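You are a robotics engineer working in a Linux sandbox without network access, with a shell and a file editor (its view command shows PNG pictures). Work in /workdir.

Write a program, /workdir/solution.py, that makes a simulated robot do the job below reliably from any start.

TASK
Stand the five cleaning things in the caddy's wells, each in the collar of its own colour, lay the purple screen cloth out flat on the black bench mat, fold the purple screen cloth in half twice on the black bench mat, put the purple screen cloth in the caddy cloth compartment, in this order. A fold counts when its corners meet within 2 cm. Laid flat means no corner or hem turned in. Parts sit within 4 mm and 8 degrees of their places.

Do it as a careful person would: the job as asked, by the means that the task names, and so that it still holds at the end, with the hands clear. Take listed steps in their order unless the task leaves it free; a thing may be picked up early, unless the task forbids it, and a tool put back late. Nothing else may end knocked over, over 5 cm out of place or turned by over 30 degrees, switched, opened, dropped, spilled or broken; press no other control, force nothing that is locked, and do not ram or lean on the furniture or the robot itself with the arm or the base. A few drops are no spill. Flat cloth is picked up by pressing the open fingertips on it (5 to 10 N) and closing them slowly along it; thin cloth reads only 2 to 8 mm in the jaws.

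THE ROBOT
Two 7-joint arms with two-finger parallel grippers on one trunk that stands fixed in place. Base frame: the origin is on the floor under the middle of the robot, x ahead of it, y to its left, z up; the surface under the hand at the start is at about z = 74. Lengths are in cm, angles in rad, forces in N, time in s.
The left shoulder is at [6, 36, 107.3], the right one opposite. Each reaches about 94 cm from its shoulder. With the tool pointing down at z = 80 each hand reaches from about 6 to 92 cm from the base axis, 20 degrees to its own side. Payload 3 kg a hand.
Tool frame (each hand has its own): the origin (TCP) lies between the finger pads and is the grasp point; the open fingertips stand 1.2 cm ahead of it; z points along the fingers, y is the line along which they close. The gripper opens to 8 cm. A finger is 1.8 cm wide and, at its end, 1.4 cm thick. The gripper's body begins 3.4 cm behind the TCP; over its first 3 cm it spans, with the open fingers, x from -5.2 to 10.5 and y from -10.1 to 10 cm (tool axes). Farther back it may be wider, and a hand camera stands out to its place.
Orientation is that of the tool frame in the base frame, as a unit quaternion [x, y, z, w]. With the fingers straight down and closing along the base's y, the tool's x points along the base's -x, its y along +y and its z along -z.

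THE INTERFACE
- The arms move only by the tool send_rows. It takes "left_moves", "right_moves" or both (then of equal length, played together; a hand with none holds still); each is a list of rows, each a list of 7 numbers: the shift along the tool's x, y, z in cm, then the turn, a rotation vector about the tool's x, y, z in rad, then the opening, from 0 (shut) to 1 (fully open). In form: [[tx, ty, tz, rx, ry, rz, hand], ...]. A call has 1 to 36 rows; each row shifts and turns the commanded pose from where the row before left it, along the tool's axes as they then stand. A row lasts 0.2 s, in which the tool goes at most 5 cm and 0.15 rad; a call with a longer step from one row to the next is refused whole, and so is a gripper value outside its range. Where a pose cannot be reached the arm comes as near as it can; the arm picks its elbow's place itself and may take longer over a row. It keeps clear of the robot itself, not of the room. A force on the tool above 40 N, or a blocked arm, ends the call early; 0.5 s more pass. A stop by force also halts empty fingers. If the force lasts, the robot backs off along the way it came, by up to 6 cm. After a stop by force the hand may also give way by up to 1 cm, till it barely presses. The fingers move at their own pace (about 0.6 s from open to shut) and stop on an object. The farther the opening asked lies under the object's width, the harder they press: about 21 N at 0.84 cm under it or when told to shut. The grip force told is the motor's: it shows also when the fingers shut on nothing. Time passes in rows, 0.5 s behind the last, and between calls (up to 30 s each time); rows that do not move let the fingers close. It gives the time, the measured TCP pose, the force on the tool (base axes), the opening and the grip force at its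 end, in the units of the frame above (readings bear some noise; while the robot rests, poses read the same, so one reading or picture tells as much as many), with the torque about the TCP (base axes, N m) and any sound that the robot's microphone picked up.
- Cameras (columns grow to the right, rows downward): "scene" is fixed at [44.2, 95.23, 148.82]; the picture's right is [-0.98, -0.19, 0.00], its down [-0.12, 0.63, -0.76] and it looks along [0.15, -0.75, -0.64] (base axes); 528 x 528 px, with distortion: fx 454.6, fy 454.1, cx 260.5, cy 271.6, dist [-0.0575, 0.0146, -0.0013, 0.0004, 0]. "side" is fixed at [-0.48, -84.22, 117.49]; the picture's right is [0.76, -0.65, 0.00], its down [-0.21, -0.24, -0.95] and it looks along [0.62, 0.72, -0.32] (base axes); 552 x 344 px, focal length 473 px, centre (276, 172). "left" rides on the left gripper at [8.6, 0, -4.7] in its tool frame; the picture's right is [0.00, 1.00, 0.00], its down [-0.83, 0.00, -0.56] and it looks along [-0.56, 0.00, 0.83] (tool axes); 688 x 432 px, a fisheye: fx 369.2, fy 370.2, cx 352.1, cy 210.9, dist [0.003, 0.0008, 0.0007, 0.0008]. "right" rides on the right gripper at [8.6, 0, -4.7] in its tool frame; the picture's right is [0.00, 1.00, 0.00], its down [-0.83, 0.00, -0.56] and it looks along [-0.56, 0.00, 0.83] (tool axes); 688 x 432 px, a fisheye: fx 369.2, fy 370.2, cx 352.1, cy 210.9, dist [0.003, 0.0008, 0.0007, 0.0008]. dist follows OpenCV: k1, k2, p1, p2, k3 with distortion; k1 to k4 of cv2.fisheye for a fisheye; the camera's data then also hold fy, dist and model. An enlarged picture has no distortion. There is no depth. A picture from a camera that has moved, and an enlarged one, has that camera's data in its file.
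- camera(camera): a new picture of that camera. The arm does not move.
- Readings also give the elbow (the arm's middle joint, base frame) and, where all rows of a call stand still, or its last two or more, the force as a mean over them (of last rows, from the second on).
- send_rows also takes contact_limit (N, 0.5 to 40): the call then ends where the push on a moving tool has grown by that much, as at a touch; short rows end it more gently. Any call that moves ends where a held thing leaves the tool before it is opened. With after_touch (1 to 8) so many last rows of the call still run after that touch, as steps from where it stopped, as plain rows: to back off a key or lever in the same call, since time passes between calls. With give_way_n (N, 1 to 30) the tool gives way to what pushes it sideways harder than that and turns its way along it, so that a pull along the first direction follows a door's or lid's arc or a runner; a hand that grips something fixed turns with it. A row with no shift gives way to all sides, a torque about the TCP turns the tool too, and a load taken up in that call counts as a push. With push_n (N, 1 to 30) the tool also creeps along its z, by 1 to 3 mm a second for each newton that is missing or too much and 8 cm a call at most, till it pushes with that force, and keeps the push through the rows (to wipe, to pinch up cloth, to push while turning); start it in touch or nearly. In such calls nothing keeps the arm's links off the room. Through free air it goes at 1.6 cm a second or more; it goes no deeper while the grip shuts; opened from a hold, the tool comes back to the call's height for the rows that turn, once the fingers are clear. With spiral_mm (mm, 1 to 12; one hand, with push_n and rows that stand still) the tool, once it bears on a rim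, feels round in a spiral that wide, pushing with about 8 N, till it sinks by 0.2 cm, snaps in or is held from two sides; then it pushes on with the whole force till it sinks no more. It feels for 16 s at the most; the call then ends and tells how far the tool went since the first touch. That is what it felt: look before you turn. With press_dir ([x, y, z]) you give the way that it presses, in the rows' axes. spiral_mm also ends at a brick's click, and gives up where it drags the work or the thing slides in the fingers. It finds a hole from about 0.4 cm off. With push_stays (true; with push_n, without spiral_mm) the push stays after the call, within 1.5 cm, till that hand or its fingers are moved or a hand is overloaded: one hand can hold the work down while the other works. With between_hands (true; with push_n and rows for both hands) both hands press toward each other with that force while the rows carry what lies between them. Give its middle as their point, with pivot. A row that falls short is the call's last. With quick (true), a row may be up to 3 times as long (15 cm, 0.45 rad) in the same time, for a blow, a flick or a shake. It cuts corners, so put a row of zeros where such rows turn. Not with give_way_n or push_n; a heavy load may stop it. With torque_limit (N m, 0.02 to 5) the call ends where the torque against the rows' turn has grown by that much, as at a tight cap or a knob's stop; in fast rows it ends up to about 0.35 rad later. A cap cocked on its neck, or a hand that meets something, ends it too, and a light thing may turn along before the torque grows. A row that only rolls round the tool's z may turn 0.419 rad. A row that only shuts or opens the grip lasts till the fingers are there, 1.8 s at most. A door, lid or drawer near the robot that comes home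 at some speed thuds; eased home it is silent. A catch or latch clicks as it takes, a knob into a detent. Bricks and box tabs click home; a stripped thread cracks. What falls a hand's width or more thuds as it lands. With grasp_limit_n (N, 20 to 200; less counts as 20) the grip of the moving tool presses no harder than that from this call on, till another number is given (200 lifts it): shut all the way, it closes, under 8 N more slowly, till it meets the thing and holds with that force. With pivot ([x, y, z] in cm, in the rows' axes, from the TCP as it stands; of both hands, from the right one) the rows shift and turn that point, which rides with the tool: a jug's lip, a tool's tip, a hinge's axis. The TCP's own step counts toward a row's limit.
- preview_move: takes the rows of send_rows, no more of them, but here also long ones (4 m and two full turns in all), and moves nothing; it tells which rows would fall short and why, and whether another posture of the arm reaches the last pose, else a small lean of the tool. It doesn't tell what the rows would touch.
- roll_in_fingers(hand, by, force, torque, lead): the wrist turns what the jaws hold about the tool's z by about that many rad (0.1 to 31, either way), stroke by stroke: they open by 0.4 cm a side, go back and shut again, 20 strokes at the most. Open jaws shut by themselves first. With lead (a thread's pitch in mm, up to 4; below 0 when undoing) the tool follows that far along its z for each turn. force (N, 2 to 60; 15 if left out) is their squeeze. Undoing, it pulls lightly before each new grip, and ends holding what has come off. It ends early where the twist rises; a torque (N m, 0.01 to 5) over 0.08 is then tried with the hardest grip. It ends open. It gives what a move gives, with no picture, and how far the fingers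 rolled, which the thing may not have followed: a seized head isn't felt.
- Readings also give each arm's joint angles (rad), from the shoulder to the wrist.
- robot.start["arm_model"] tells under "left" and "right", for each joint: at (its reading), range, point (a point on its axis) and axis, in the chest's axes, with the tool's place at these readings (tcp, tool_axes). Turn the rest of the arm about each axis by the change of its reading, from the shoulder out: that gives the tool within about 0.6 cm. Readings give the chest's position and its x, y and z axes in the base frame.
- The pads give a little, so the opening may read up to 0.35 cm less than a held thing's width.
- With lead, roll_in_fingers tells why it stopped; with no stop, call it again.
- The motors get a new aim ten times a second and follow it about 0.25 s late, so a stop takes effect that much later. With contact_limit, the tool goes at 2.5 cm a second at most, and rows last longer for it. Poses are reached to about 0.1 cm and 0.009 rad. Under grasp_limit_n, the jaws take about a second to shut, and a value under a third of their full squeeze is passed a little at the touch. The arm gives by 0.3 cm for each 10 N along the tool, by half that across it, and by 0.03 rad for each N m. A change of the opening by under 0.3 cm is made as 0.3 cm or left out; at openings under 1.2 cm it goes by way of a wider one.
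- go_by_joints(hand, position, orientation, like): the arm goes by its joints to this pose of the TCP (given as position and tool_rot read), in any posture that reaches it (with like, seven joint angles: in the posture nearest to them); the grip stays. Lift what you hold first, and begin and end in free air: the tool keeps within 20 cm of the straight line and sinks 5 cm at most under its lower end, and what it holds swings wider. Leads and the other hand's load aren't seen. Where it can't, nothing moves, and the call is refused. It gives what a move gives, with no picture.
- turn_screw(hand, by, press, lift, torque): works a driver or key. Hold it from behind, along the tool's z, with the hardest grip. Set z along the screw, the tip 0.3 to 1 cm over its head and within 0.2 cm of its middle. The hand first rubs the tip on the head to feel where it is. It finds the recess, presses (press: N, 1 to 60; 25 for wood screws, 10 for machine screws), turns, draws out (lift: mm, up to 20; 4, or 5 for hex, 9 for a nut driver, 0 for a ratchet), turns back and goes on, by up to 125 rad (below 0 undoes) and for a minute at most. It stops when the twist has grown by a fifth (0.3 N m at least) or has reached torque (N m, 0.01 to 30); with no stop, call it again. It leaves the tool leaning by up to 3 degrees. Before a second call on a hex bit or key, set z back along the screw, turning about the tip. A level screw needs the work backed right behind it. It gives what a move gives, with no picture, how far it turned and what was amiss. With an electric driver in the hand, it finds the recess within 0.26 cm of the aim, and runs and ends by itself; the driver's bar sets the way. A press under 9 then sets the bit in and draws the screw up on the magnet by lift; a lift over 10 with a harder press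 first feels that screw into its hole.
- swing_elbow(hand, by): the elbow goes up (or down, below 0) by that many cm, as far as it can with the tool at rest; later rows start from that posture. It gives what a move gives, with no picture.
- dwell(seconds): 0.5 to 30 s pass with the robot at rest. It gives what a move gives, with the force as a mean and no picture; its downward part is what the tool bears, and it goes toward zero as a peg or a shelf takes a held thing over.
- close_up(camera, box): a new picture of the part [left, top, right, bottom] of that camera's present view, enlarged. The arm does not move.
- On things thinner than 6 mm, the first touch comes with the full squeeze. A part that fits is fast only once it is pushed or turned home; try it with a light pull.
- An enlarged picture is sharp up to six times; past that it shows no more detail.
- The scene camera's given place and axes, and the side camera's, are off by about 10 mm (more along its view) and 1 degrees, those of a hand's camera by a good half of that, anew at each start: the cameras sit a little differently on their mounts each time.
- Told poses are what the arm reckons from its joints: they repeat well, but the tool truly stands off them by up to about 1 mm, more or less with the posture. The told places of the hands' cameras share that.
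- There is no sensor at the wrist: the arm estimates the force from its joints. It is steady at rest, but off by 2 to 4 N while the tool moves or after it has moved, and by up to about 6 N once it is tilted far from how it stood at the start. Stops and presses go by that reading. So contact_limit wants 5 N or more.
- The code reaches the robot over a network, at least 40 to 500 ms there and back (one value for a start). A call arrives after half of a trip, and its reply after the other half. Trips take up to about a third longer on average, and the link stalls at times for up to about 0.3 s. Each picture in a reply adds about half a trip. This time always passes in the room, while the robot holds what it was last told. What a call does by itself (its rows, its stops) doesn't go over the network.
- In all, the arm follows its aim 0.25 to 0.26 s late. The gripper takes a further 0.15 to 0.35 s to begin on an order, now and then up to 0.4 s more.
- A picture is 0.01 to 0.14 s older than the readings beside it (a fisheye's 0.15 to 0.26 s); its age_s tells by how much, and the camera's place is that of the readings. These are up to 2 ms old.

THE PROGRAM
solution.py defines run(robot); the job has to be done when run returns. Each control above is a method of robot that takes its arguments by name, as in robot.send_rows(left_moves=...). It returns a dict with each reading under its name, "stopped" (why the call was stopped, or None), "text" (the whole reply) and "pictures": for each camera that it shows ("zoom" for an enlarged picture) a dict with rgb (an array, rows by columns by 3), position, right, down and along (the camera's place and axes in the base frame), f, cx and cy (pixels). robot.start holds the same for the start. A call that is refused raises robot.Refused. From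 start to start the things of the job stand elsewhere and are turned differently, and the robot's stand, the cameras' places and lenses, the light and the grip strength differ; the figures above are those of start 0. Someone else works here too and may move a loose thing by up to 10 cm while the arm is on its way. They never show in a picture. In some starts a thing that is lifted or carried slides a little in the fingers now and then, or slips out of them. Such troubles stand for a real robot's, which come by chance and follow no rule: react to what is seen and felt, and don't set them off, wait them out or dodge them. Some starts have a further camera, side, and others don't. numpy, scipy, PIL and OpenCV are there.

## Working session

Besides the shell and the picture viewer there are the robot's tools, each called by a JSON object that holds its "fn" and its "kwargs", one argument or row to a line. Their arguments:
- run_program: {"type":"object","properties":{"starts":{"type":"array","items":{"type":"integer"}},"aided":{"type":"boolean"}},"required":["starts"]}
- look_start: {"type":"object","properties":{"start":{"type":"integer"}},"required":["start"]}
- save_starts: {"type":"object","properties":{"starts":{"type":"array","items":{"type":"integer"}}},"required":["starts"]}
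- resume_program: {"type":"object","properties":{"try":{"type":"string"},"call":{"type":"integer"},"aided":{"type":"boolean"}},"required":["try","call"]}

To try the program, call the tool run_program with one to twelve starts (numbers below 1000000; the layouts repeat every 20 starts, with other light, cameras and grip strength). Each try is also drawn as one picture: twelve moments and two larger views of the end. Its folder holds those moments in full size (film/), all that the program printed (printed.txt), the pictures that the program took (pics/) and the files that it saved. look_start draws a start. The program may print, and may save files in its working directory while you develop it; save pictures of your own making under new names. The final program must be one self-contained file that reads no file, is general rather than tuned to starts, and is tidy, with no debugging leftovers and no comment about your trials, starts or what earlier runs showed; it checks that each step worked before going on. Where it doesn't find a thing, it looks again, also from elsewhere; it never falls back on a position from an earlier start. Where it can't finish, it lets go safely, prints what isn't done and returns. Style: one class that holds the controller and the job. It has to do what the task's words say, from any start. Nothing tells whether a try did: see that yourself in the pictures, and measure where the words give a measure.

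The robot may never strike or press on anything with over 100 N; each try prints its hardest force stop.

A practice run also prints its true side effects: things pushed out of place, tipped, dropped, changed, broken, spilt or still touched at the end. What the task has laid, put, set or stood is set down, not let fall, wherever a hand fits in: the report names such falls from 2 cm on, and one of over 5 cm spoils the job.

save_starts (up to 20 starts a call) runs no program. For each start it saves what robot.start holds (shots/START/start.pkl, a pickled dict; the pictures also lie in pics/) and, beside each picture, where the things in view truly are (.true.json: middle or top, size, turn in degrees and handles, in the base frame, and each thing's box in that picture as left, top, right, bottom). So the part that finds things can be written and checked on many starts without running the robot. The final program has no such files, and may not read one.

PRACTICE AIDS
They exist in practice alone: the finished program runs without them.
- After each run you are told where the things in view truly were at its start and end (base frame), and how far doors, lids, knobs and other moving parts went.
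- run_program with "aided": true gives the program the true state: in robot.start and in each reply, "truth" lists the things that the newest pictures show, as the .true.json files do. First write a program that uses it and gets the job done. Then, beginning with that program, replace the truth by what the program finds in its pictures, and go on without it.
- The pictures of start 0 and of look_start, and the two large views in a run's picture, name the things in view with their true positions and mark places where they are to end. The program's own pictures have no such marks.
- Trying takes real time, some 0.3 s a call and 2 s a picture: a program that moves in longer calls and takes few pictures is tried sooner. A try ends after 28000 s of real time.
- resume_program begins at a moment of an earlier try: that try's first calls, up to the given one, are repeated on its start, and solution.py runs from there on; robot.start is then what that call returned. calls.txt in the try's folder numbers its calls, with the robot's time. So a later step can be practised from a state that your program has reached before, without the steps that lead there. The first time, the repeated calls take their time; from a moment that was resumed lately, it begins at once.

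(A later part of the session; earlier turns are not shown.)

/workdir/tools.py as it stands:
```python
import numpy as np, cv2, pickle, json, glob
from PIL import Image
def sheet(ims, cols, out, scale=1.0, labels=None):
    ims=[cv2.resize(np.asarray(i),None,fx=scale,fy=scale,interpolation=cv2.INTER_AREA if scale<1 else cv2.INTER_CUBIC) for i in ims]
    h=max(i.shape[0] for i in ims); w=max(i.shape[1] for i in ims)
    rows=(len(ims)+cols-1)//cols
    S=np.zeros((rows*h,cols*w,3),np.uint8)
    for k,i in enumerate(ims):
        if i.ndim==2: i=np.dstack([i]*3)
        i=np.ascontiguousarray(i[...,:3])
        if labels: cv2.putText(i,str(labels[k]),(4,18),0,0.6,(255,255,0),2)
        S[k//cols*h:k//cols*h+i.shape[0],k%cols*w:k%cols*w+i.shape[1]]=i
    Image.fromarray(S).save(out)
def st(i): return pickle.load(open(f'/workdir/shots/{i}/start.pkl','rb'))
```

View /workdir/v/a.png

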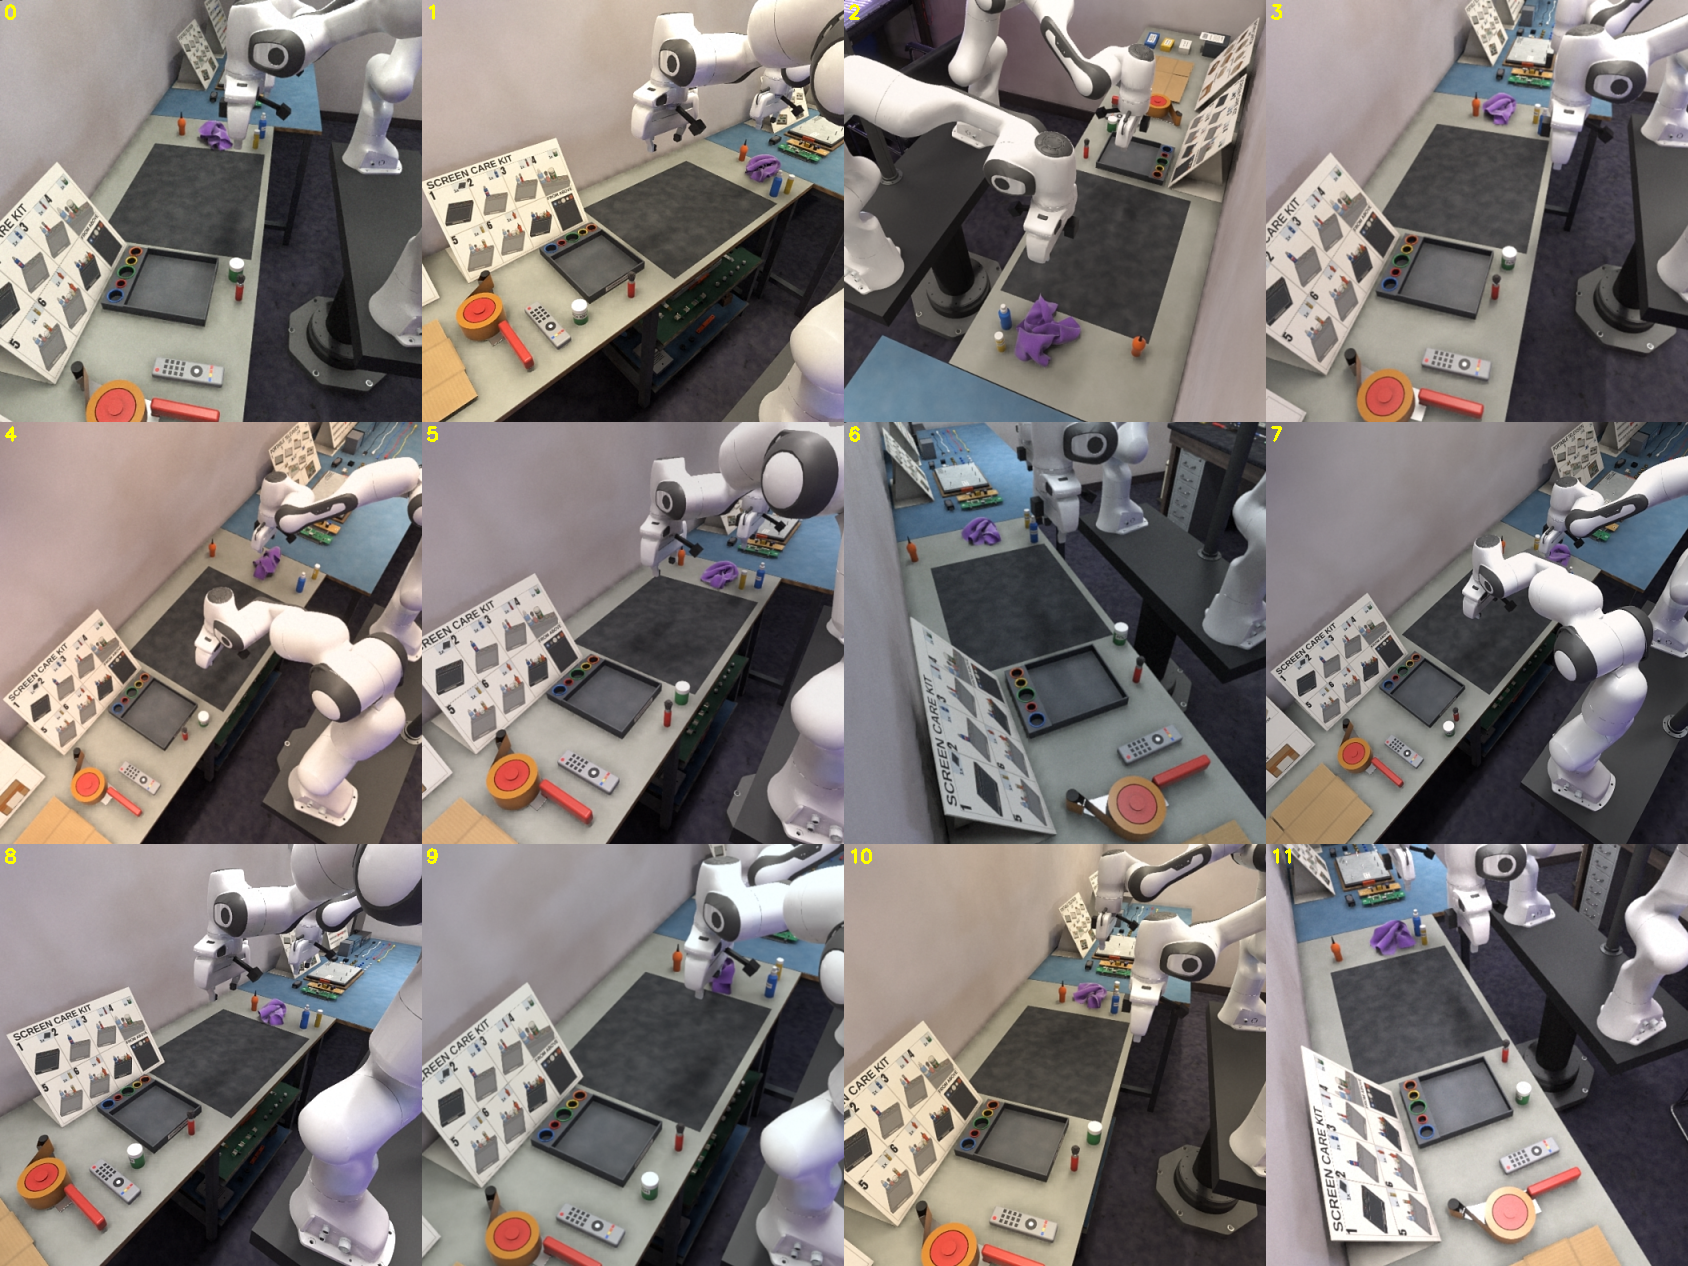

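View /workdir/v/b.png

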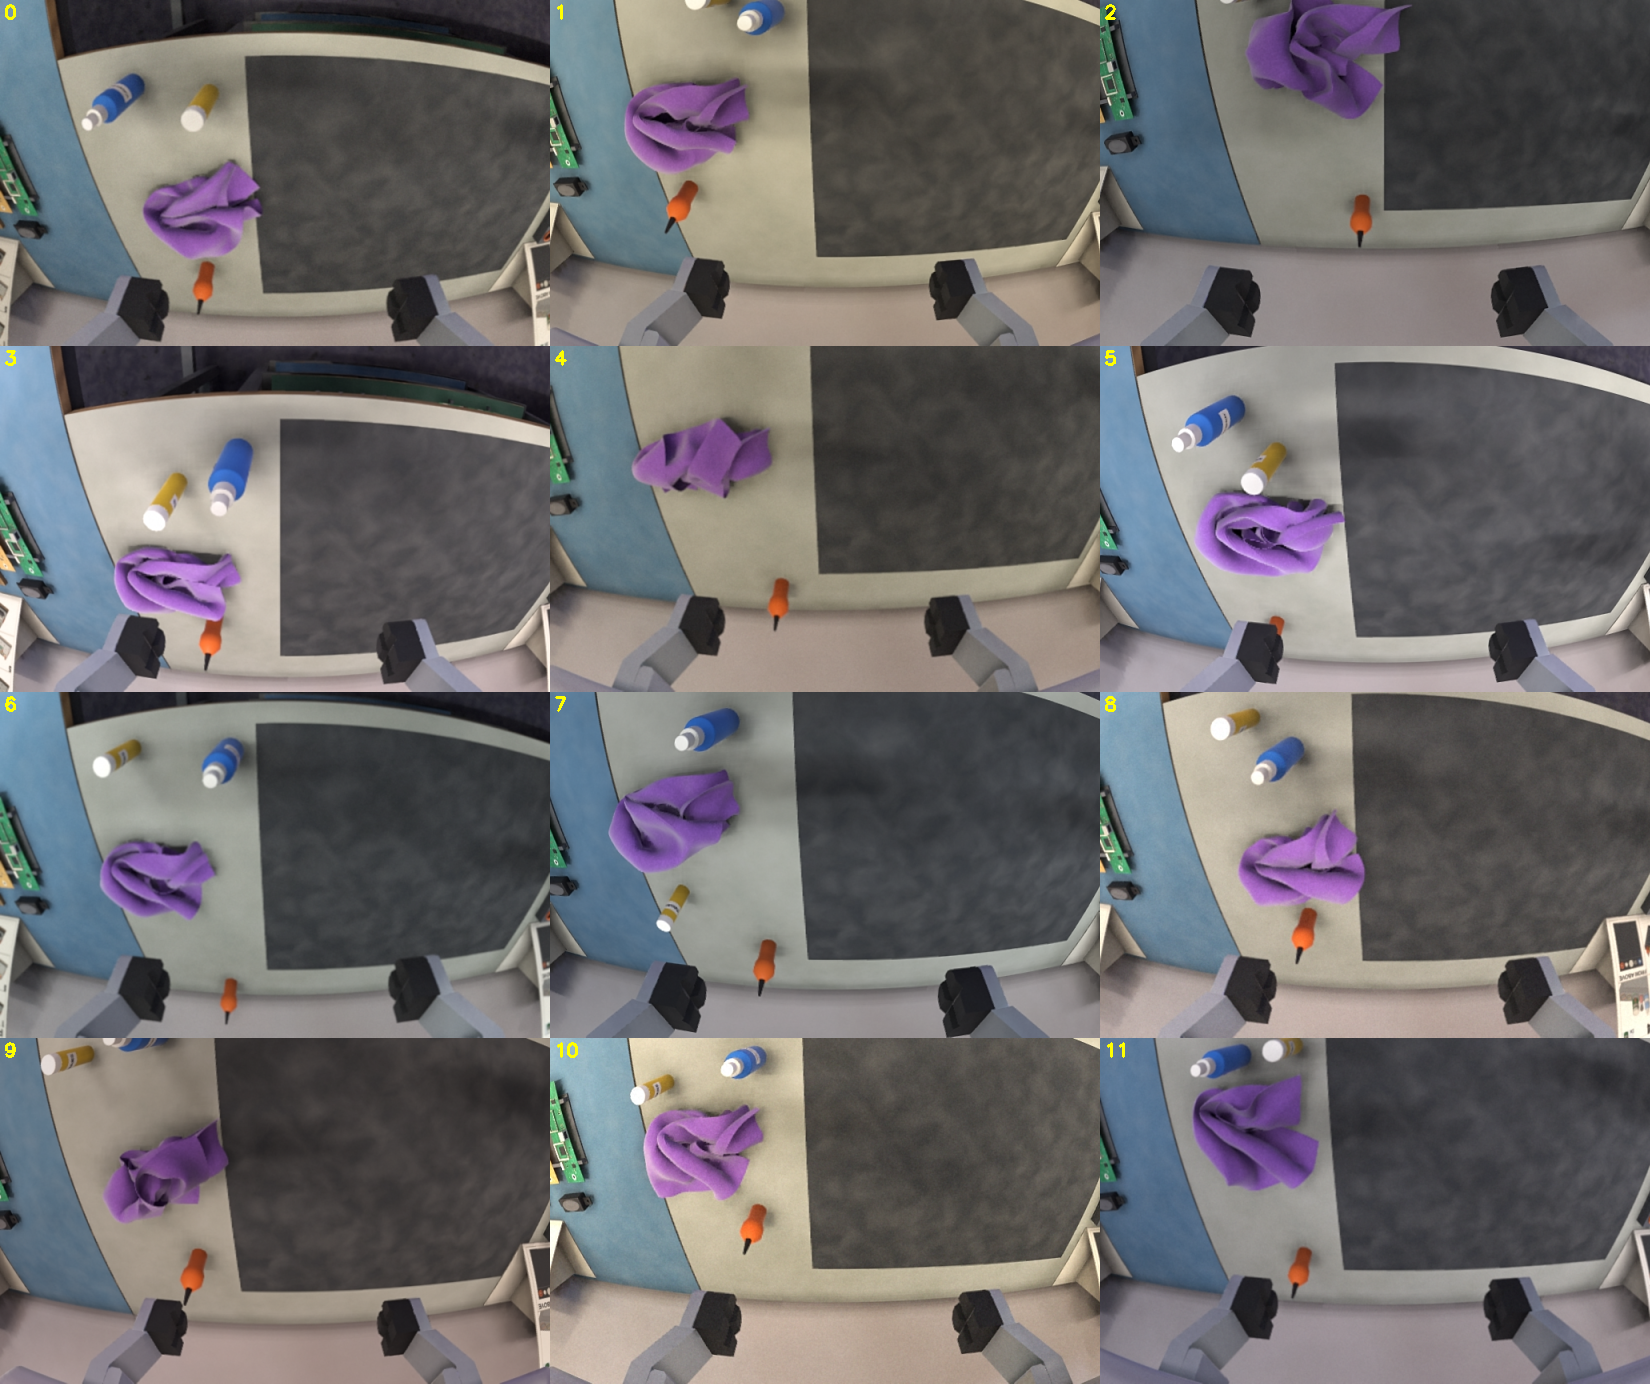

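View /workdir/v/c.png

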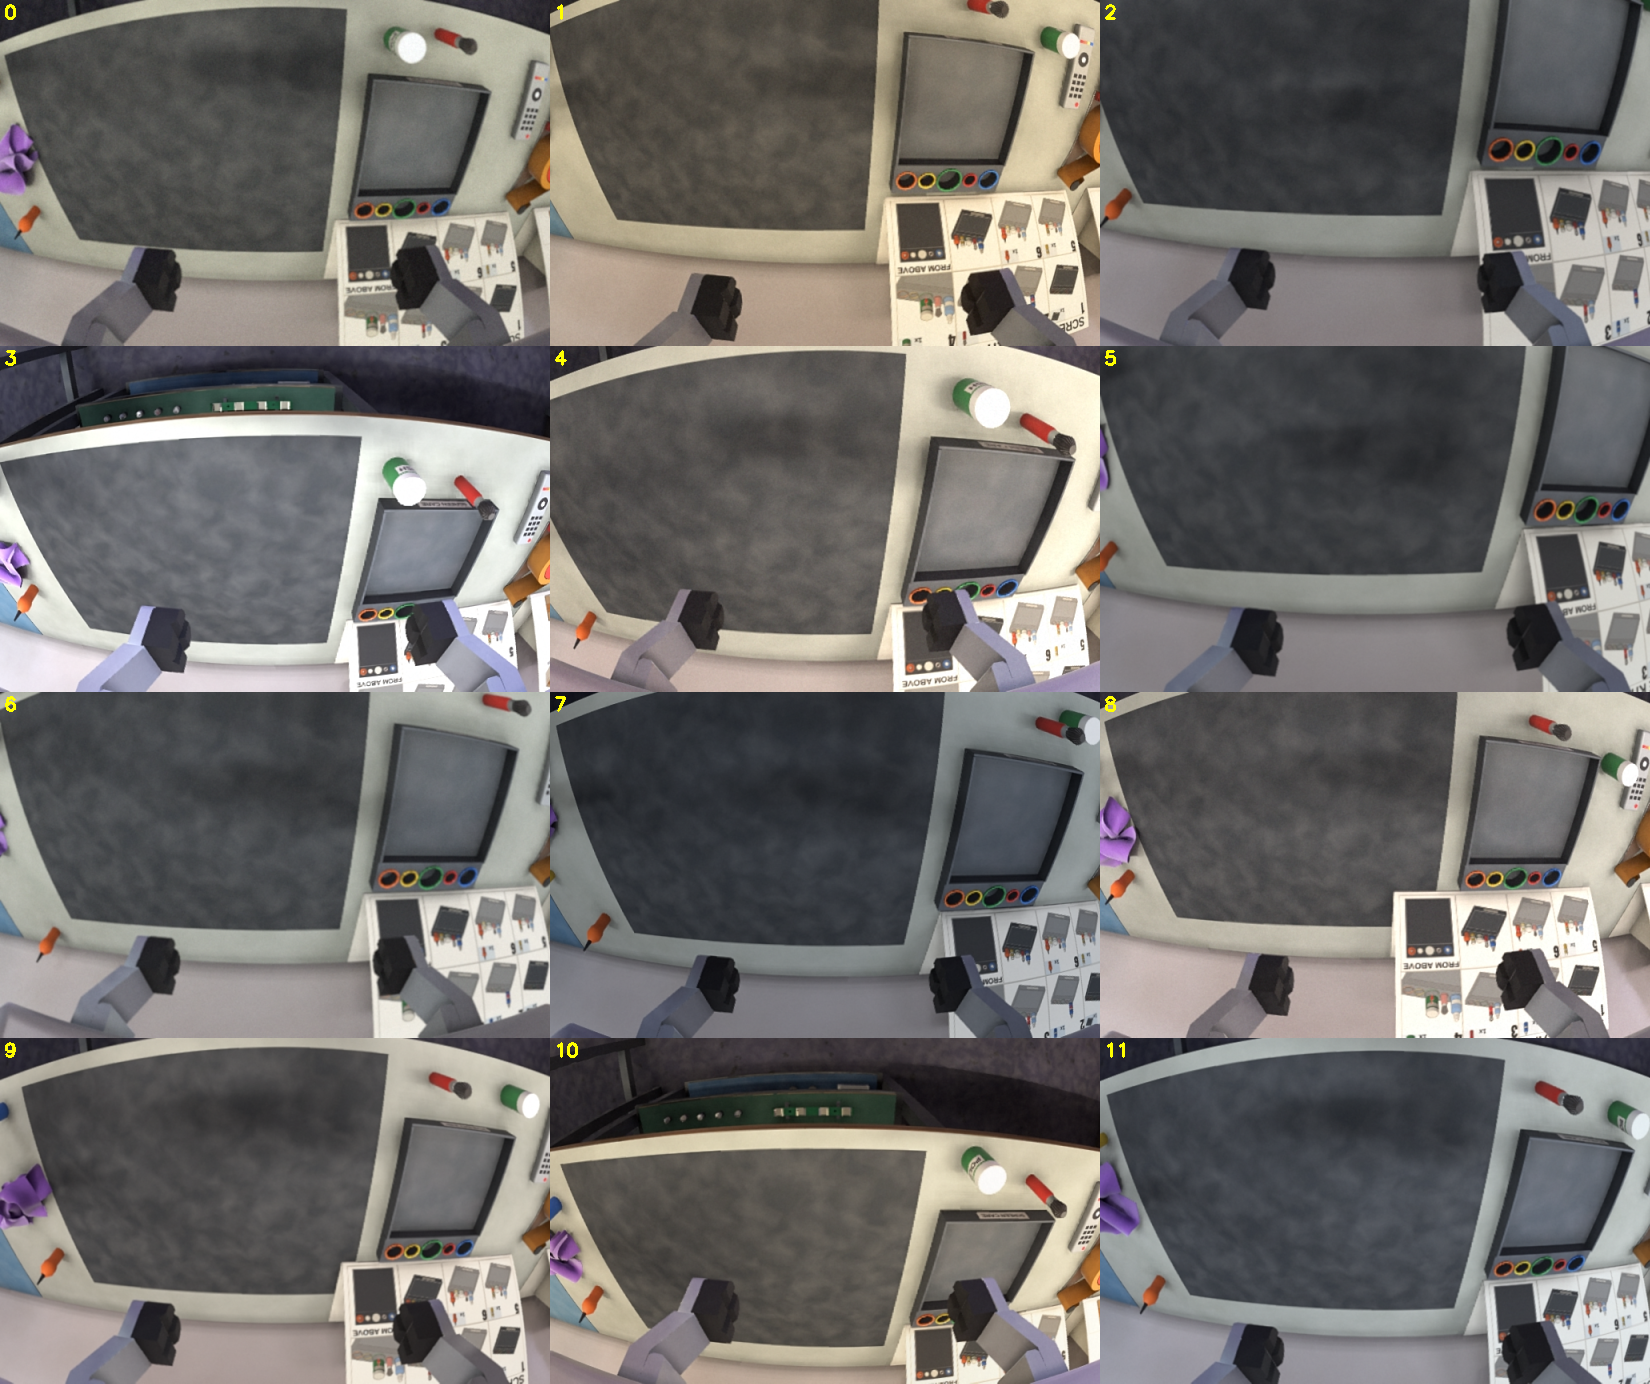

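```bash
cd /workdir; cat > base.py <<'EOF'
import numpy as np, cv2, time, os, pickle
from scipy.spatial.transform import Rotation as Rot

DOWN = np.array([[-1., 0, 0], [0, 1, 0], [0, 0, -1]])
def rz(a): return Rot.from_euler('z', a, degrees=True).as_matrix()
def ry(a): return Rot.from_euler('y', a, degrees=True).as_matrix()
def rx(a): return Rot.from_euler('x', a, degrees=True).as_matrix()
def tool(yaw=0, pitch=0):
    """yaw about z; pitch>0 leans the fingers forward (away from camera side)"""
    return rz(yaw) @ ry(-pitch) @ DOWN

class Base:
    def __init__(s, robot):
        s.robot = robot
        s.r = dict(robot.start)
        s.grip = {h: min(1, s.r[h + '_grip_width'] / 8) for h in ('left', 'right')}
        s.n = 0
    def pos(s, h): return np.array(s.r[h + '_position'], float)
    def rot(s, h): return Rot.from_quat(s.r[h + '_tool_rot']).as_matrix()
    def call(s, name, **kw):
        t = time.time()
        r = getattr(s.robot, name)(**kw)
        s.dt = time.time() - t
        for k, v in r.items():
            s.r[k] = v
        return r
    def rows(s, h, poses):
        p, R = s.pos(h), s.rot(h)
        out = []
        for q, Q, g in poses:
            out.append([*map(float, R.T @ (q - p)), *map(float, Rot.from_matrix(R.T @ Q).as_rotvec()), float(g)])
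            p, R = q, Q
        return out
    def go(s, step=4.0, turn=0.14, hold=0, kw={}, **paths):
        """paths: hand -> list of (pos, R, grip) waypoints"""
        cur = {h: (s.pos(h), s.rot(h), s.grip[h]) for h in paths}
        seq = {h: [] for h in paths}
        for k in range(max(len(w) for w in paths.values())):
            tg = {}
            n = 1
            for h, w in paths.items():
                q, Q, g = (list(w[min(k, len(w) - 1)]) + [None, None])[:3]
                p, R, g0 = cur[h]
                q = p if q is None else np.array(q, float); Q = R if Q is None else Q; g = g0 if g is None else g
                rv = Rot.from_matrix(R.T @ Q).as_rotvec()
                n = max(n, int(np.ceil(np.linalg.norm(q - p) / step)), int(np.ceil(np.linalg.norm(rv) / turn)))
                tg[h] = (q, Q, g, rv)
            for h in paths:
                q, Q, g, rv = tg[h]; p, R, g0 = cur[h]
                for i in range(1, n + 1):
                    seq[h].append((p + (q - p) * i / n, R @ Rot.from_rotvec(rv * i / n).as_matrix(), g))
                cur[h] = (q, Q, g)
        for h in paths:
            seq[h] += [seq[h][-1]] * hold
            s.grip[h] = cur[h][2]
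        rows = {h: s.rows(h, seq[h]) for h in paths}
        N = len(next(iter(rows.values())))
        for a in range(0, N, 36):
            r = s.call('send_rows', **{h + '_moves': rows[h][a:a + 36] for h in paths}, **kw)
            if r['stopped']: print('STOP', r['stopped']); break
        for h in paths:
            e = s.pos(h) - cur[h][0]; a = np.degrees(Rot.from_matrix(s.rot(h).T @ cur[h][1]).magnitude())
            print(f"t={s.r['time']:.1f} {h} at {s.pos(h)} err {np.round(e,2)} ang {a:.1f} w {s.r[h+'_grip_width']} F {s.r[h+'_wrist_force']} dt {s.dt:.1f}")
        return r
    def pic(s, cam, name=None, box=None):
        r = s.call('camera', camera=cam) if box is None else s.call('close_up', camera=cam, box=box)
        p = r['pictures'][cam if box is None else 'zoom']
        if name:
            d = dict(p); d['state'] = {k: v for k, v in s.r.items() if k not in ('pictures', 'text', 'arm_model')}
            pickle.dump(d, open(name + '.pkl', 'wb'))
        return p
EOF
cat > exp1.py <<'EOF'
def run(robot):
    print(os.getcwd(), os.listdir('.'), os.path.exists('/workdir/base.py'))
    b = Base(robot)
    r = b.go(left=[([58, 38, 100], tool(0))], right=[([55, -35, 104], tool(0, -20))])
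    print(r.keys(), r['text'], list(r.get('pictures', {})))
    r = b.call('camera', camera='left'); print(r.keys(), r['text'], b.dt)
    b.pic('right', 'r0')
    b.go(left=[([72, 38.5, 88], tool(0))]); b.pic('left', 'l0')
    b.pic('left', 'l0z', [172, 50, 532, 300]); print(b.r['text'])
    b.go(left=[([74, 38.5, 88], tool(0, -20))]); b.pic('left', 'l1')
    b.go(left=[([58, 35, 90], tool(0))], right=[([66, -41, 92], tool(0, -20))]); b.pic('right', 'r1')
    b.go(left=[([55, 35, 90], tool(180-1e-3, 0) if 0 else tool(-90))]); b.pic('left', 'l2')
    b.pic('scene', 's0'); b.pic('side', 's1')
    r = b.call('preview_move', right_moves=[[-30, 0, 10, 0, 0, 0, 1]]); print(r)
EOF
cat base.py exp1.py > solution.py
```

```text
(no output)
```

{"fn": "run_program", "kwargs": {
  "starts": [0],
  "aided": true
}}

```text
start 0: the program ran to its end; ended at 14 s after 15 calls; force stops 0; side effects: none; picture: runs/002_start0/film.png
truly, at the start (base frame, cm): blue screen spray middle [46.2, -47.1, 79.5], turned -112.0 degrees; red screen brush middle [45.6, 38.8, 78.5], turned -114.0 degrees; green polish jar middle [47.3, 32.2, 76.9], turned 23.0 degrees; yellow swab tube middle [47.9, -37.4, 78.0], turned 66.0 degrees; orange dust blower middle [80.0, -42.7, 79.2], turned -68.0 degrees; purple screen cloth middle [64.8, -40.8, 76.1], its own corners [[56.8, -34.7, 76.5], [64.1, -39.6, 74.1], [70.8, -41.8, 74.1], [63.9, -32.5, 74.1]], 19% lying open; black bench mat top [66.5, -4.0, 74.0], turned -90.0 degrees; caddy cloth compartment top [62.6, 38.5, 74.5], turned 90.0 degrees; screen care caddy middle [65.2, 38.5, 75.5], turned -90.0 degrees
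truly, at the end (base frame, cm): blue screen spray middle [46.2, -47.1, 79.5], turned -112.0 degrees; red screen brush middle [45.6, 38.8, 78.5], turned -114.0 degrees; green polish jar middle [47.3, 32.2, 76.9], turned 23.0 degrees; yellow swab tube middle [47.9, -37.4, 78.0], turned 66.0 degrees; orange dust blower middle [80.0, -42.7, 79.2], turned -68.0 degrees; purple screen cloth middle [64.8, -40.8, 76.1], its own corners [[56.8, -34.7, 76.5], [64.1, -39.6, 74.1], [70.8, -41.8, 74.1], [63.9, -32.5, 74.1]], 19% lying open; black bench mat top [66.5, -4.0, 74.0], turned -90.0 degrees; caddy cloth compartment top [62.6, 38.5, 74.5], turned 90.0 degrees; screen care caddy middle [65.2, 38.5, 75.5], turned -90.0 degrees; grey replacement remote middle [53.7, 60.5, 74.9], turned 2.0 degrees; caddy leaflet middle [89.5, 47.3, 87.3], turned -91.0 degrees; red tape gun middle [61.0, 71.1, 76.9], turned 0.0 degrees; green signal board middle [58.2, -79.0, 76.3], turned 0.0 degrees
99 F [0.2, -0.2, 0.6] dt 1.2
t=8.7 right at [ 65.98 -40.92  91.92] err [-0.02  0.08 -0.08] ang 0.3 w 7.99 F [-1.4, 2.8, -1.3] dt 1.2
t=12.7 left at [54.88 35.08 90.16] err [-0.12  0.08  0.16] ang 0.2 w 7.99 F [0.4, 0.2, -0.2] dt 1.8
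{'stopped': None, 'text': 'right hand would fall short: row 1 (row 1: the arm is stretched; short by 15.2 cm and 0.0 rad; no clear posture reaches the last pose from here)', 'right hand would fall short': 'row 1 (row 1: the arm is stretched; short by 15.2 cm and 0.0 rad; no clear posture reaches the last pose from here)', 'truth': [{'name': 'blue screen spray', 'centre': [46.2, -47.1, 79.5], 'size': [3.2, 3.2, 11.0], 'yaw': -112.0, 'tilt': 0, 'foot_top_z': [74.0, 85.0]}, {'name': 'red screen brush', 'centre': [45.6, 38.8, 78.5], 'size': [2.1, 2.1, 9.0], 'yaw': -114.0, 'tilt': 0, 'foot_top_z': [74.0, 83.0]}, {'name': 'green polish jar', 'centre': [47.3, 32.2, 76.9], 'size': [3.8, 3.8, 5.8], 'yaw': 23.0, 'tilt': 0, 'foot_top_z': [74.0, 79.8]}, {'name': 'yellow swab tube', 'centre': [47.9, -37.4, 78.0], 'size': [2.3, 2.3, 8.0], 'yaw': 66.0, 'tilt': 0, 'foot_top_z': [74.0, 82.0]}, {'name': 'orange dust blower', 'centre': [80.0, -42.7, 79.2], 'size': [3.4, 3.4, 10.4], 'yaw': -68.0, 'tilt': 0, 'foot_top_z': [74.0, 84.4]}, {'name': 'purple screen cloth', 'centre': [64.8, -40.8, 76.1], 'corners': [[56.8, -34.7, 76.5], [63.1, -48.9, 77.4], [69.6, -48.5, 74.9], [64.9, -31.8, 76.3]], 'top_z': 81.5, 'own_corners': [[56.8, -34.7, 76.5], [64.1, -39.6, 74.1], [70.8, -41.8, 74.1], [63.9, -32.5, 74.1]], 'lies_open': 0.19}, {'name': 'black bench mat', 'top': [66.5, -4.0, 74.0], 'size': [58.0, 45.5], 'yaw': -90.0}, {'name': 'caddy cloth compartment', 'top': [62.6, 38.5, 74.5], 'size': [19.0, 19.4], 'yaw': 90.0}, {'name': 'screen care caddy', 'centre': [65.2, 38.5, 75.5], 'size': [20.0, 25.6, 3.0], 'yaw': -90.0, 'tilt': 0, 'foot_top_z': [74.0, 77.0]}, {'name': 'grey replacement remote', 'centre': [53.7, 60.5, 74.9], 'size': [15.0, 4.2, 1.9], 'yaw': 2.0, 'tilt': 0, 'foot_top_z': [74.0, 75.9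]}, {'name': 'caddy leaflet', 'centre': [89.5, 47.3, 87.3], 'size': [42.0, 19.3, 26.5], 'yaw': -91.0, 'tilt': 0, 'foot_top_z': [74.0, 100.5]}, {'name': 'red tape gun', 'centre': [61.0, 71.1, 76.9], 'size': [30.7, 12.5, 5.8], 'yaw': 0.0, 'tilt': 0, 'foot_top_z': [74.0, 79.8], 'handles': [[51.7, 69.3, 76.9]]}, {'name': 'green signal board', 'centre': [58.2, -79.0, 76.3], 'size': [20.0, 5.6, 1.5], 'yaw': 0.0, 'tilt': 0, 'foot_top_z': [75.6, 77.1]}], 'pictures': {}}
```

```bash
cd /workdir; ls -R runs/002_start0; cut -c1-900 runs/002_start0/printed.txt; cat runs/002_start0/calls.txt | cut -c1-200
```

```text
runs/002_start0:
calls.txt
film
film.png
l0.pkl
l0z.pkl
l1.pkl
l2.pkl
pics
printed.txt
r0.pkl
r1.pkl
s0.pkl
s1.pkl
solution.py

runs/002_start0/film:
00_0s.png
01_0s.png
02_6s.png
03_6s.png
04_6s.png
05_13s.png
06_13s.png
07_13s.png
08_13s.png
09_13s.png
10_14s.png
11_14s.png

runs/002_start0/pics:
000_left.json
000_left.png
000_right.json
000_right.png
000_scene.json
000_scene.png
000_side.json
000_side.png
002_left.json
002_left.png
003_right.json
003_right.png
005_left.json
005_left.png
006_zoom.json
006_zoom.png
009_left.json
009_left.png
011_right.json
011_right.png
014_left.json
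014_left.png
015_scene.json
015_scene.png
016_side.json
016_side.png
/workdir/runs/002_start0 ['.link', 'solution.py', 'printed.txt', 'pics'] True
t=2.0 left at [ 58.05  38.   100.05] err [0.05 0.   0.05] ang 0.2 w 7.99 F [-0.6, 0.1, -0.9] dt 1.1
t=2.0 right at [ 55.05 -35.15 103.99] err [ 0.05 -0.15 -0.01] ang 0.3 w 7.99 F [-2.0, 0.7, -2.1] dt 1.1
dict_keys(['stopped', 'text', 'time', 'left_position', 'left_tool_rot', 'left_wrist_force', 'left_ft_torque', 'left_grip_width', 'left_gripper_force', 'left_joint angles', 'left_elbow', 'right_position', 'right_tool_rot', 'right_wrist_force', 'right_ft_torque', 'right_grip_width', 'right_gripper_force', 'right_joint angles', 'right_elbow', "left joints allow a turn about the tool's z of", "right joints allow a turn about the tool's z of", 'chest position', 'chest axes', 'truth', 'pictures']) time: 2.0
left_position: [58.05, 38.0, 100.05]
left_tool_rot: [0.0, 1.0, -0.001, -0.001]
left_wrist_force: [-0.6, 0.1, -0.9]
left_ft_torque: [0.05, -0.12, -0.24]
left_grip_width: 7.99
left_gripper_force: 0.0
left_joint angles: [0.096, 0.007, -0.136, 2.255, 0.003, 0.881, -0.042]
left_elbow: [14.51, 36.3, 138.81]
right_position: [55.05, -35.15, 103.99]
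right_tool_rot: [0.002, 0.985, 0.001, -0.173]
right_wrist_force: [-2.0, 0.7, -2.1]
right_ft_torque: [-0.16, -0.1, -0.08]
right_grip_width: 7.99
right_gripper_force: 0.0
right_joint angles: [0.019, 0.068, -0.005, 2.019, 0.007, 1.401, 0.016]
right_elbow: [16.39, -35.8, 138.31]
left joints allow a turn about the tool's z of: [3.491, -2.094]
right joints allow a turn about the tool's z of: [1.92, -3.665]
chest position: [-0.01, -0.02, 107.29]
chest axes: [[1.0, 0.0001, 0.0001], [-0.0001, 1.0, 0.0001], [-0.0001, -0.0001, 1.0]] []
dict_keys(['stopped', 'text', 'taken', 'truth', 'pictures']) taken 1.2084052562713623
t=4.3 left at [71.93 38.43 87.94] err [-0.07 -0.07 -0.06] ang 0.3 w 7.99 F [0.6, 0.2, -0.3] dt 1.3
1.63 times; it has an f, cx and cy of its own
t=6.0 left at [74.02 38.5  88.05] err [0.02 0.   0.05] ang 0.4 w 7.99 F [0.8, 0.3, -0.4] dt 0.7
t=8.7 left at [58.1  34.94 89.92] err [ 0.1  -0.06 -0.08] ang 0.0 w 7.99 F [0.2, -0.2, 0.6] dt 1.2
t=8.7 right at [ 65.98 -40.92  91.92] err [-0.02  0.08 -0.08] ang 0.3 w 7.99 F [-1.4, 2.8, -1.3] dt 1.2
t=12.7 left at [54.88 35.08 90.16] err [-0.12  0.08  0.16] ang 0.2 w 7.99 F [0.4, 0.2, -0.2] dt 1.8
{'stopped': None, 'text': 'right hand would fall short: row 1 (row 1: the arm is stretched; short by 15.2 cm and 0.0 rad; no clear posture reaches the last pose from here)', 'right hand would fall short': 'row 1 (row 1: the arm is stretched; short by 15.2 cm and 0.0 rad; no clear posture reaches the last pose from here)', 'truth': [{'name': 'blue screen spray', 'centre': [46.2, -47.1, 79.5], 'size': [3.2, 3.2, 11.0], 'yaw': -112.0, 'tilt': 0, 'foot_top_z': [74.0, 85.0]}, {'name': 'red screen brush', 'centre': [45.6, 38.8, 78.5], 'size': [2.1, 2.1, 9.0], 'yaw': -114.0, 'tilt': 0, 'foot_top_z': [74.0, 83.0]}, {'name': 'green polish jar',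 'centre': [47.3, 32.2, 76.9], 'size': [3.8, 3.8, 5.8], 'yaw': 23.0, 'tilt': 0, 'foot_top_z': [74.0, 79.8]}, {'name': 'yellow swab tube', 'centre': [47.9, -37.4, 78.0], 'size': [2.3, 2.3, 8.0], 'yaw': 66.0, 'tilt': 0, 'foot_top_z': [74.0, 82.0]}, {'name': '
1 2.0 s send_rows
2 2.2 s camera
3 2.4 s camera
4 4.3 s send_rows
5 4.5 s camera
6 4.7 s close_up
7 6.0 s send_rows
8 6.2 s camera
9 8.7 s send_rows
10 8.8 s camera
11 12.7 s send_rows
12 12.9 s camera
13 13.1 s camera
14 13.3 s camera
15 13.6 s preview_move
```

```bash
cd /workdir; python3 -c "
from tools import *
d='runs/002_start0/pics/'
sheet([Image.open(d+n+'.png') for n in ['002_left','005_left','006_zoom','009_left','011_right','014_left']],2,'v/a.png',1.0)
"; cat runs/002_start0/pics/006_zoom.json
```

```text
{"position": [63.4, 38.48, 92.7], "right": [-0.0034, 1.0, -0.0007], "down": [0.8271, 0.0032, 0.5621], "along": [0.5621, 0.0013, -0.8271], "f": 603.4, "cx": 344.1, "cy": 416.5, "age_s": 0.192}
```

View /workdir/v/a.png

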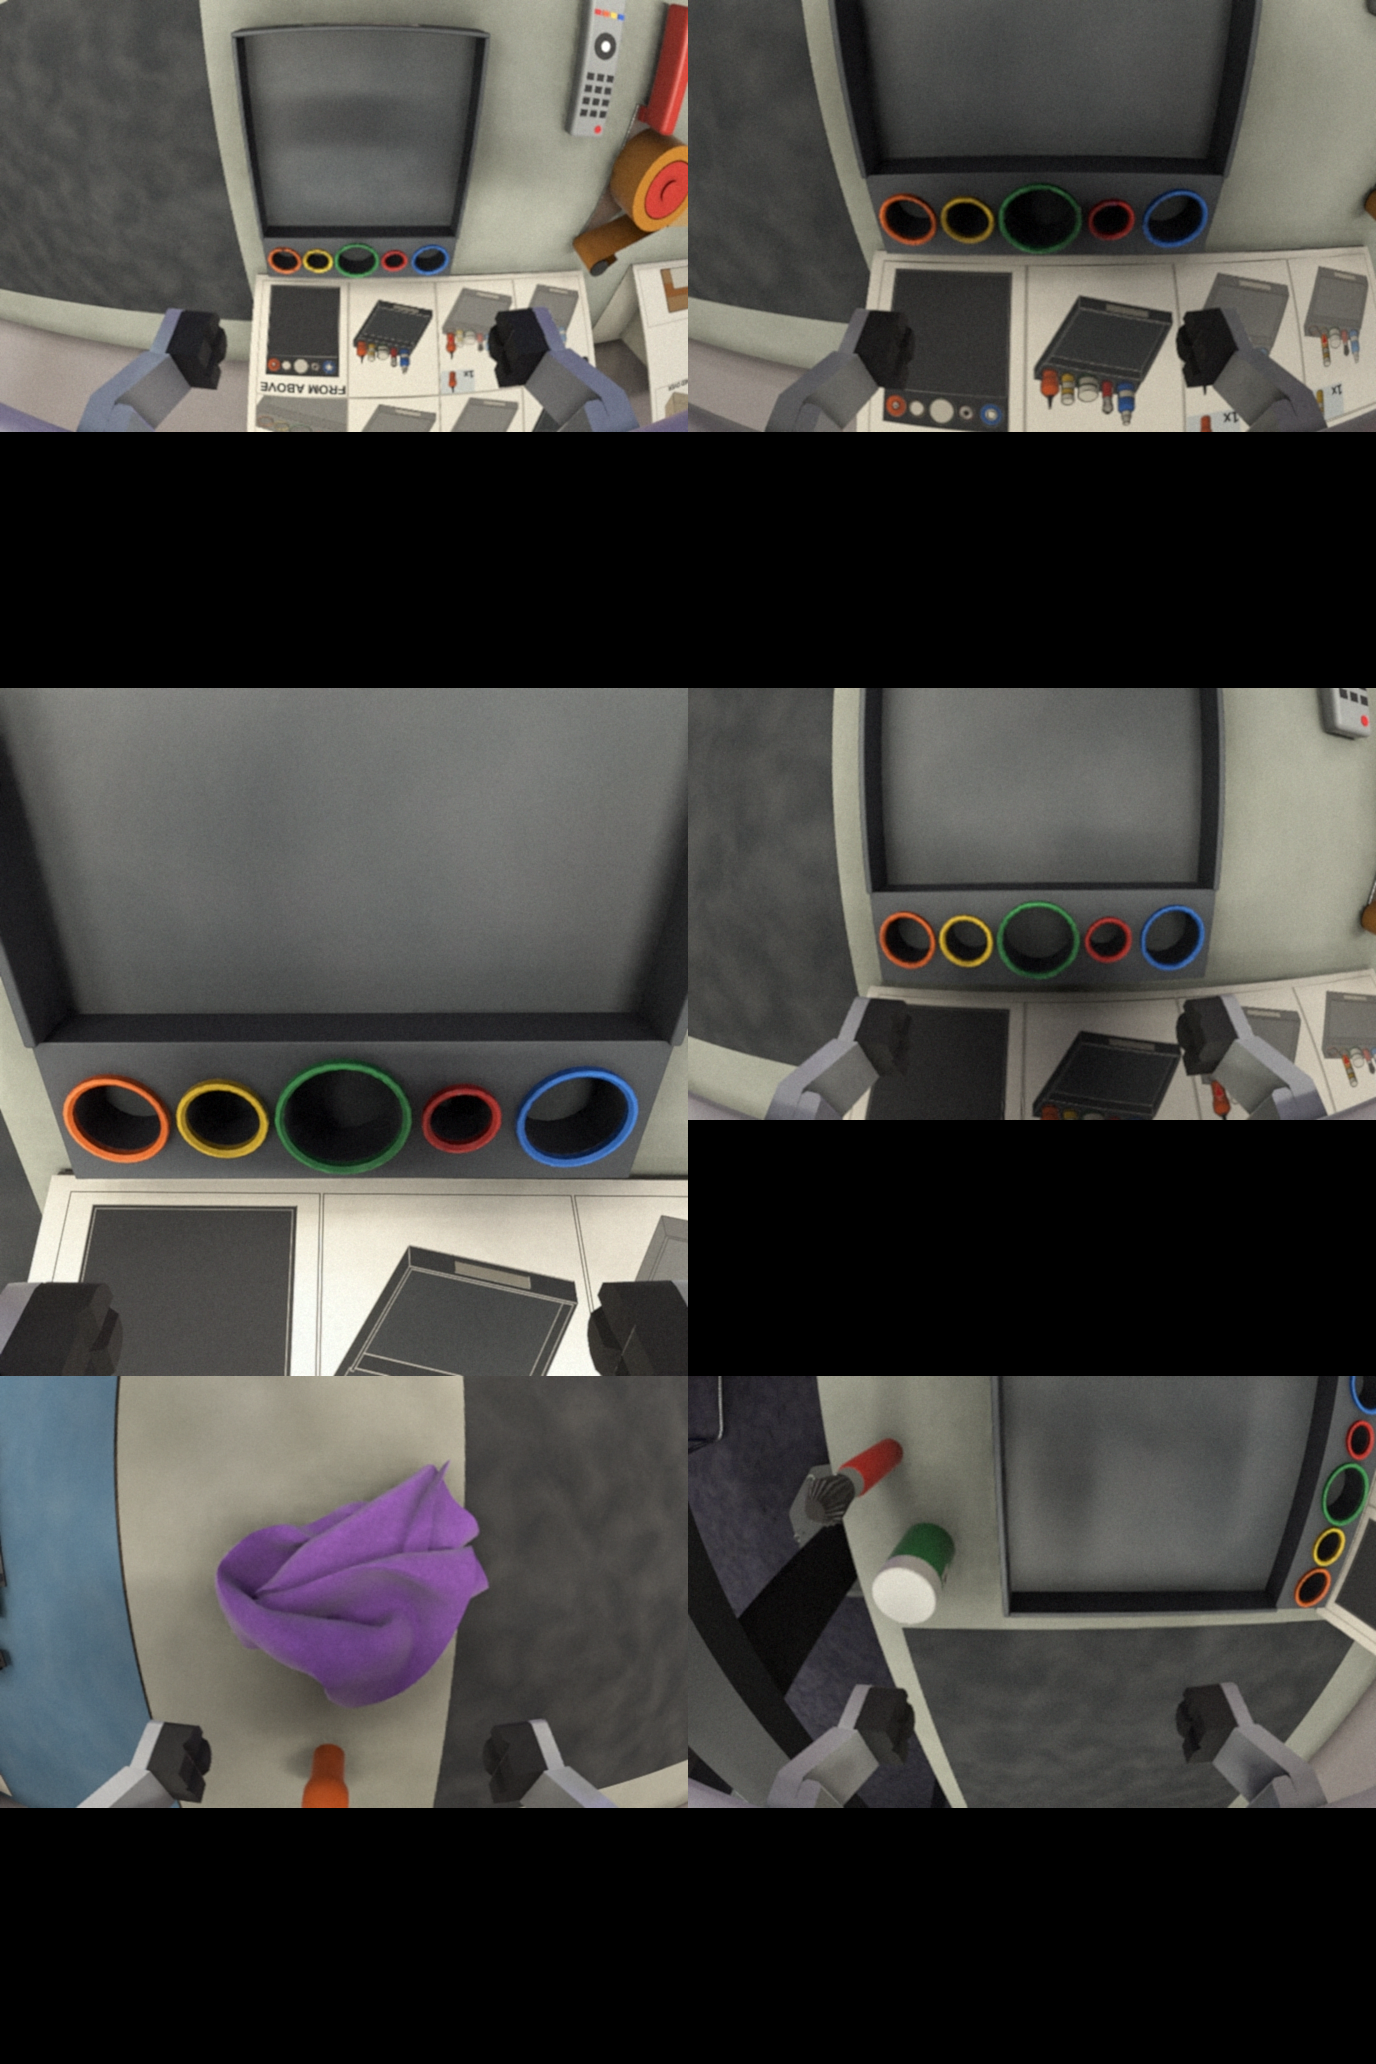

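```bash
cd /workdir; cat >> base.py <<'EOF'
    def truth(s, key):
        for t in s.r.get('truth', []):
            if key in t['name']: return t
    def cl(s):
        t = s.truth('purple'); print('   cloth', t and t['own_corners'], t and t.get('lies_open'), t and t.get('top_z')); return t and np.array(t['own_corners'])
EOF
cat > exp1.py <<'EOF'
def run(robot):
    b = Base(robot)
    c = b.cl()[0]
    b.go(left=[([50, 40, 110], tool(0))], right=[([c[0], c[1], 88], tool(0, -20))]); b.pic('right', 'r0')
    b.go(right=[([c[0]+1, c[1]-1, 82], tool(0), 0.5)]); b.pic('right', 'r1')
    b.go(right=[([c[0]+1, c[1]-1, 75.5], tool(0), 0.5)], step=1); b.pic('right', 'r2'); b.cl()
    b.go(right=[(None, None, 0)], hold=4); b.pic('right', 'r3'); b.cl()
    b.go(right=[([c[0], c[1], 100],)]); b.pic('scene', 's0'); b.cl()
    b.go(right=[([c[0], c[1], 125],), ([62, -10, 128],)]); b.pic('scene', 's1'); b.cl()
    b.call('dwell', seconds=2); b.cl()
    b.go(left=[([55, 22, 100], tool(-90, 60))]); b.pic('left', 'l0'); b.pic('side', 's2'); b.cl()
EOF
cat base.py exp1.py > solution.py
```

```text
(no output)
```

{"fn": "run_program", "kwargs": {
  "starts": [4],
  "aided": true
}}

```text
start 4: the program ran to its end; ended at 21 s after 16 calls; force stops 0; side effects: none; picture: runs/003_start4/film.png
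truly, at the start (base frame, cm): blue screen spray middle [47.2, -37.8, 79.5], turned 33.0 degrees; red screen brush middle [49.3, 45.6, 78.5], turned -85.0 degrees; green polish jar middle [47.4, 37.2, 76.9], turned -100.0 degrees; yellow swab tube middle [44.9, -48.3, 78.0], turned 116.0 degrees; orange dust blower middle [91.5, -34.7, 79.2], turned 56.0 degrees; purple screen cloth middle [66.6, -43.5, 76.2], its own corners [[62.6, -32.7, 76.5], [68.1, -41.2, 74.1], [72.1, -45.5, 74.2], [63.6, -36.0, 78.2]], 18% lying open; black bench mat top [66.4, 1.0, 74.0], turned -90.0 degrees; caddy cloth compartment top [62.6, 43.5, 74.5], turned 90.0 degrees; screen care caddy middle [65.2, 43.5, 75.5], turned -90.0 degrees
truly, at the end (base frame, cm): blue screen spray middle [47.2, -37.8, 79.5], turned 33.0 degrees; red screen brush middle [49.3, 45.6, 78.5], turned -85.0 degrees; green polish jar middle [47.4, 37.2, 76.9], turned -100.0 degrees; yellow swab tube middle [44.9, -48.3, 78.0], turned 116.0 degrees; orange dust blower middle [91.5, -34.7, 79.2], turned 56.0 degrees; purple screen cloth middle [66.5, -43.3, 75.7], its own corners [[61.5, -33.9, 74.1], [68.1, -41.3, 74.1], [72.1, -45.5, 74.1], [63.0, -34.2, 75.0]], 20% lying open; black bench mat top [66.4, 1.0, 74.0], turned -90.0 degrees; caddy cloth compartment top [62.6, 43.5, 74.5], turned 90.0 degrees; screen care caddy middle [65.2, 43.5, 75.5], turned -90.0 degrees
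   cloth [[62.6, -32.7, 76.5], [68.1, -41.2, 74.1], [72.1, -45.5, 74.2], [63.6, -36.0, 78.2]] 0.18 80.2
t=2.0 left at [ 50.06  40.02 110.04] err [0.06 0.02 0.04] ang 0.2 w 8.0 F [-1.0, 0.6, -1.1] dt 1.9
t=2.0 right at [ 62.59 -32.63  88.  ] err [-0.01  0.07  0.  ] ang 0.3 w 8.0 F [0.5, 1.6, -2.5] dt 1.9
t=4.0 right at [ 63.6  -33.76  82.03] err [ 0.   -0.06  0.03] ang 0.3 w 4.01 F [2.1, 2.0, 0.1] dt 1.1
t=6.2 right at [ 63.66 -33.73  75.61] err [ 0.06 -0.03  0.11] ang 0.3 w 4.01 F [1.5, -0.8, 2.2] dt 4.8
   cloth [[61.4, -34.4, 74.1], [68.1, -41.3, 74.1], [72.1, -45.6, 74.1], [63.6, -36.1, 74.3]] 0.18 80.3
t=8.5 right at [ 63.61 -33.71  75.53] err [-0.05  0.02 -0.08] ang 0.5 w 0.0 F [3.4, -0.6, 1.7] dt 5.0
   cloth [[61.5, -33.9, 74.1], [68.1, -41.3, 74.1], [72.2, -45.5, 74.2], [63.6, -34.0, 74.2]] 0.19 79.9
t=10.9 right at [ 62.55 -32.61 100.05] err [-0.05  0.09  0.05] ang 0.0 w 0.0 F [0.5, 0.2, -0.8] dt 3.5
   cloth [[61.5, -33.9, 74.1], [68.1, -41.3, 74.1], [72.1, -45.5, 74.1], [63.0, -34.2, 75.0]] 0.2 79.7
t=14.4 right at [ 61.96  -9.92 127.87] err [-0.04  0.08 -0.13] ang 0.2 w 0.0 F [2.0, 0.3, -1.0] dt 2.8
   cloth [[61.5, -33.9, 74.1], [68.1, -41.3, 74.1], [72.1, -45.5, 74.1], [63.0, -34.2, 75.0]] 0.2 79.7
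   cloth [[61.5, -33.9, 74.1], [68.1, -41.3, 74.1], [72.1, -45.5, 74.1], [63.0, -34.2, 75.0]] 0.2 79.7
t=20.9 left at [54.94 21.92 99.96] err [-0.06 -0.08 -0.04] ang 0.1 w 8.0 F [-0.1, -2.4, -2.4] dt 1.8
   cloth [[61.5, -33.9, 74.1], [68.1, -41.3, 74.1], [72.1, -45.5, 74.1], [63.0, -34.2, 75.0]] 0.2 79.7
```

```bash
cd /workdir; cat >> tools.py <<'EOF'
def lastrun(k=-1): return sorted(glob.glob('/workdir/runs/*'))[k]
def show(names, cols=2, scale=1.0, run=None, out='/workdir/v/a.png'):
    d=run or lastrun()
    ims=[pickle.load(open(f'{d}/{n}.pkl','rb'))['rgb'] for n in names]
    ims=[cv2.resize(i,None,fx=432/i.shape[0],fy=432/i.shape[0],interpolation=cv2.INTER_AREA) if i.shape[0]>432 else i for i in ims]
    sheet(ims,cols,out,scale,names)
EOF
python3 -c "
from tools import *
show(['r0','r1','r2','r3'])"
```

```text
(no output)
```

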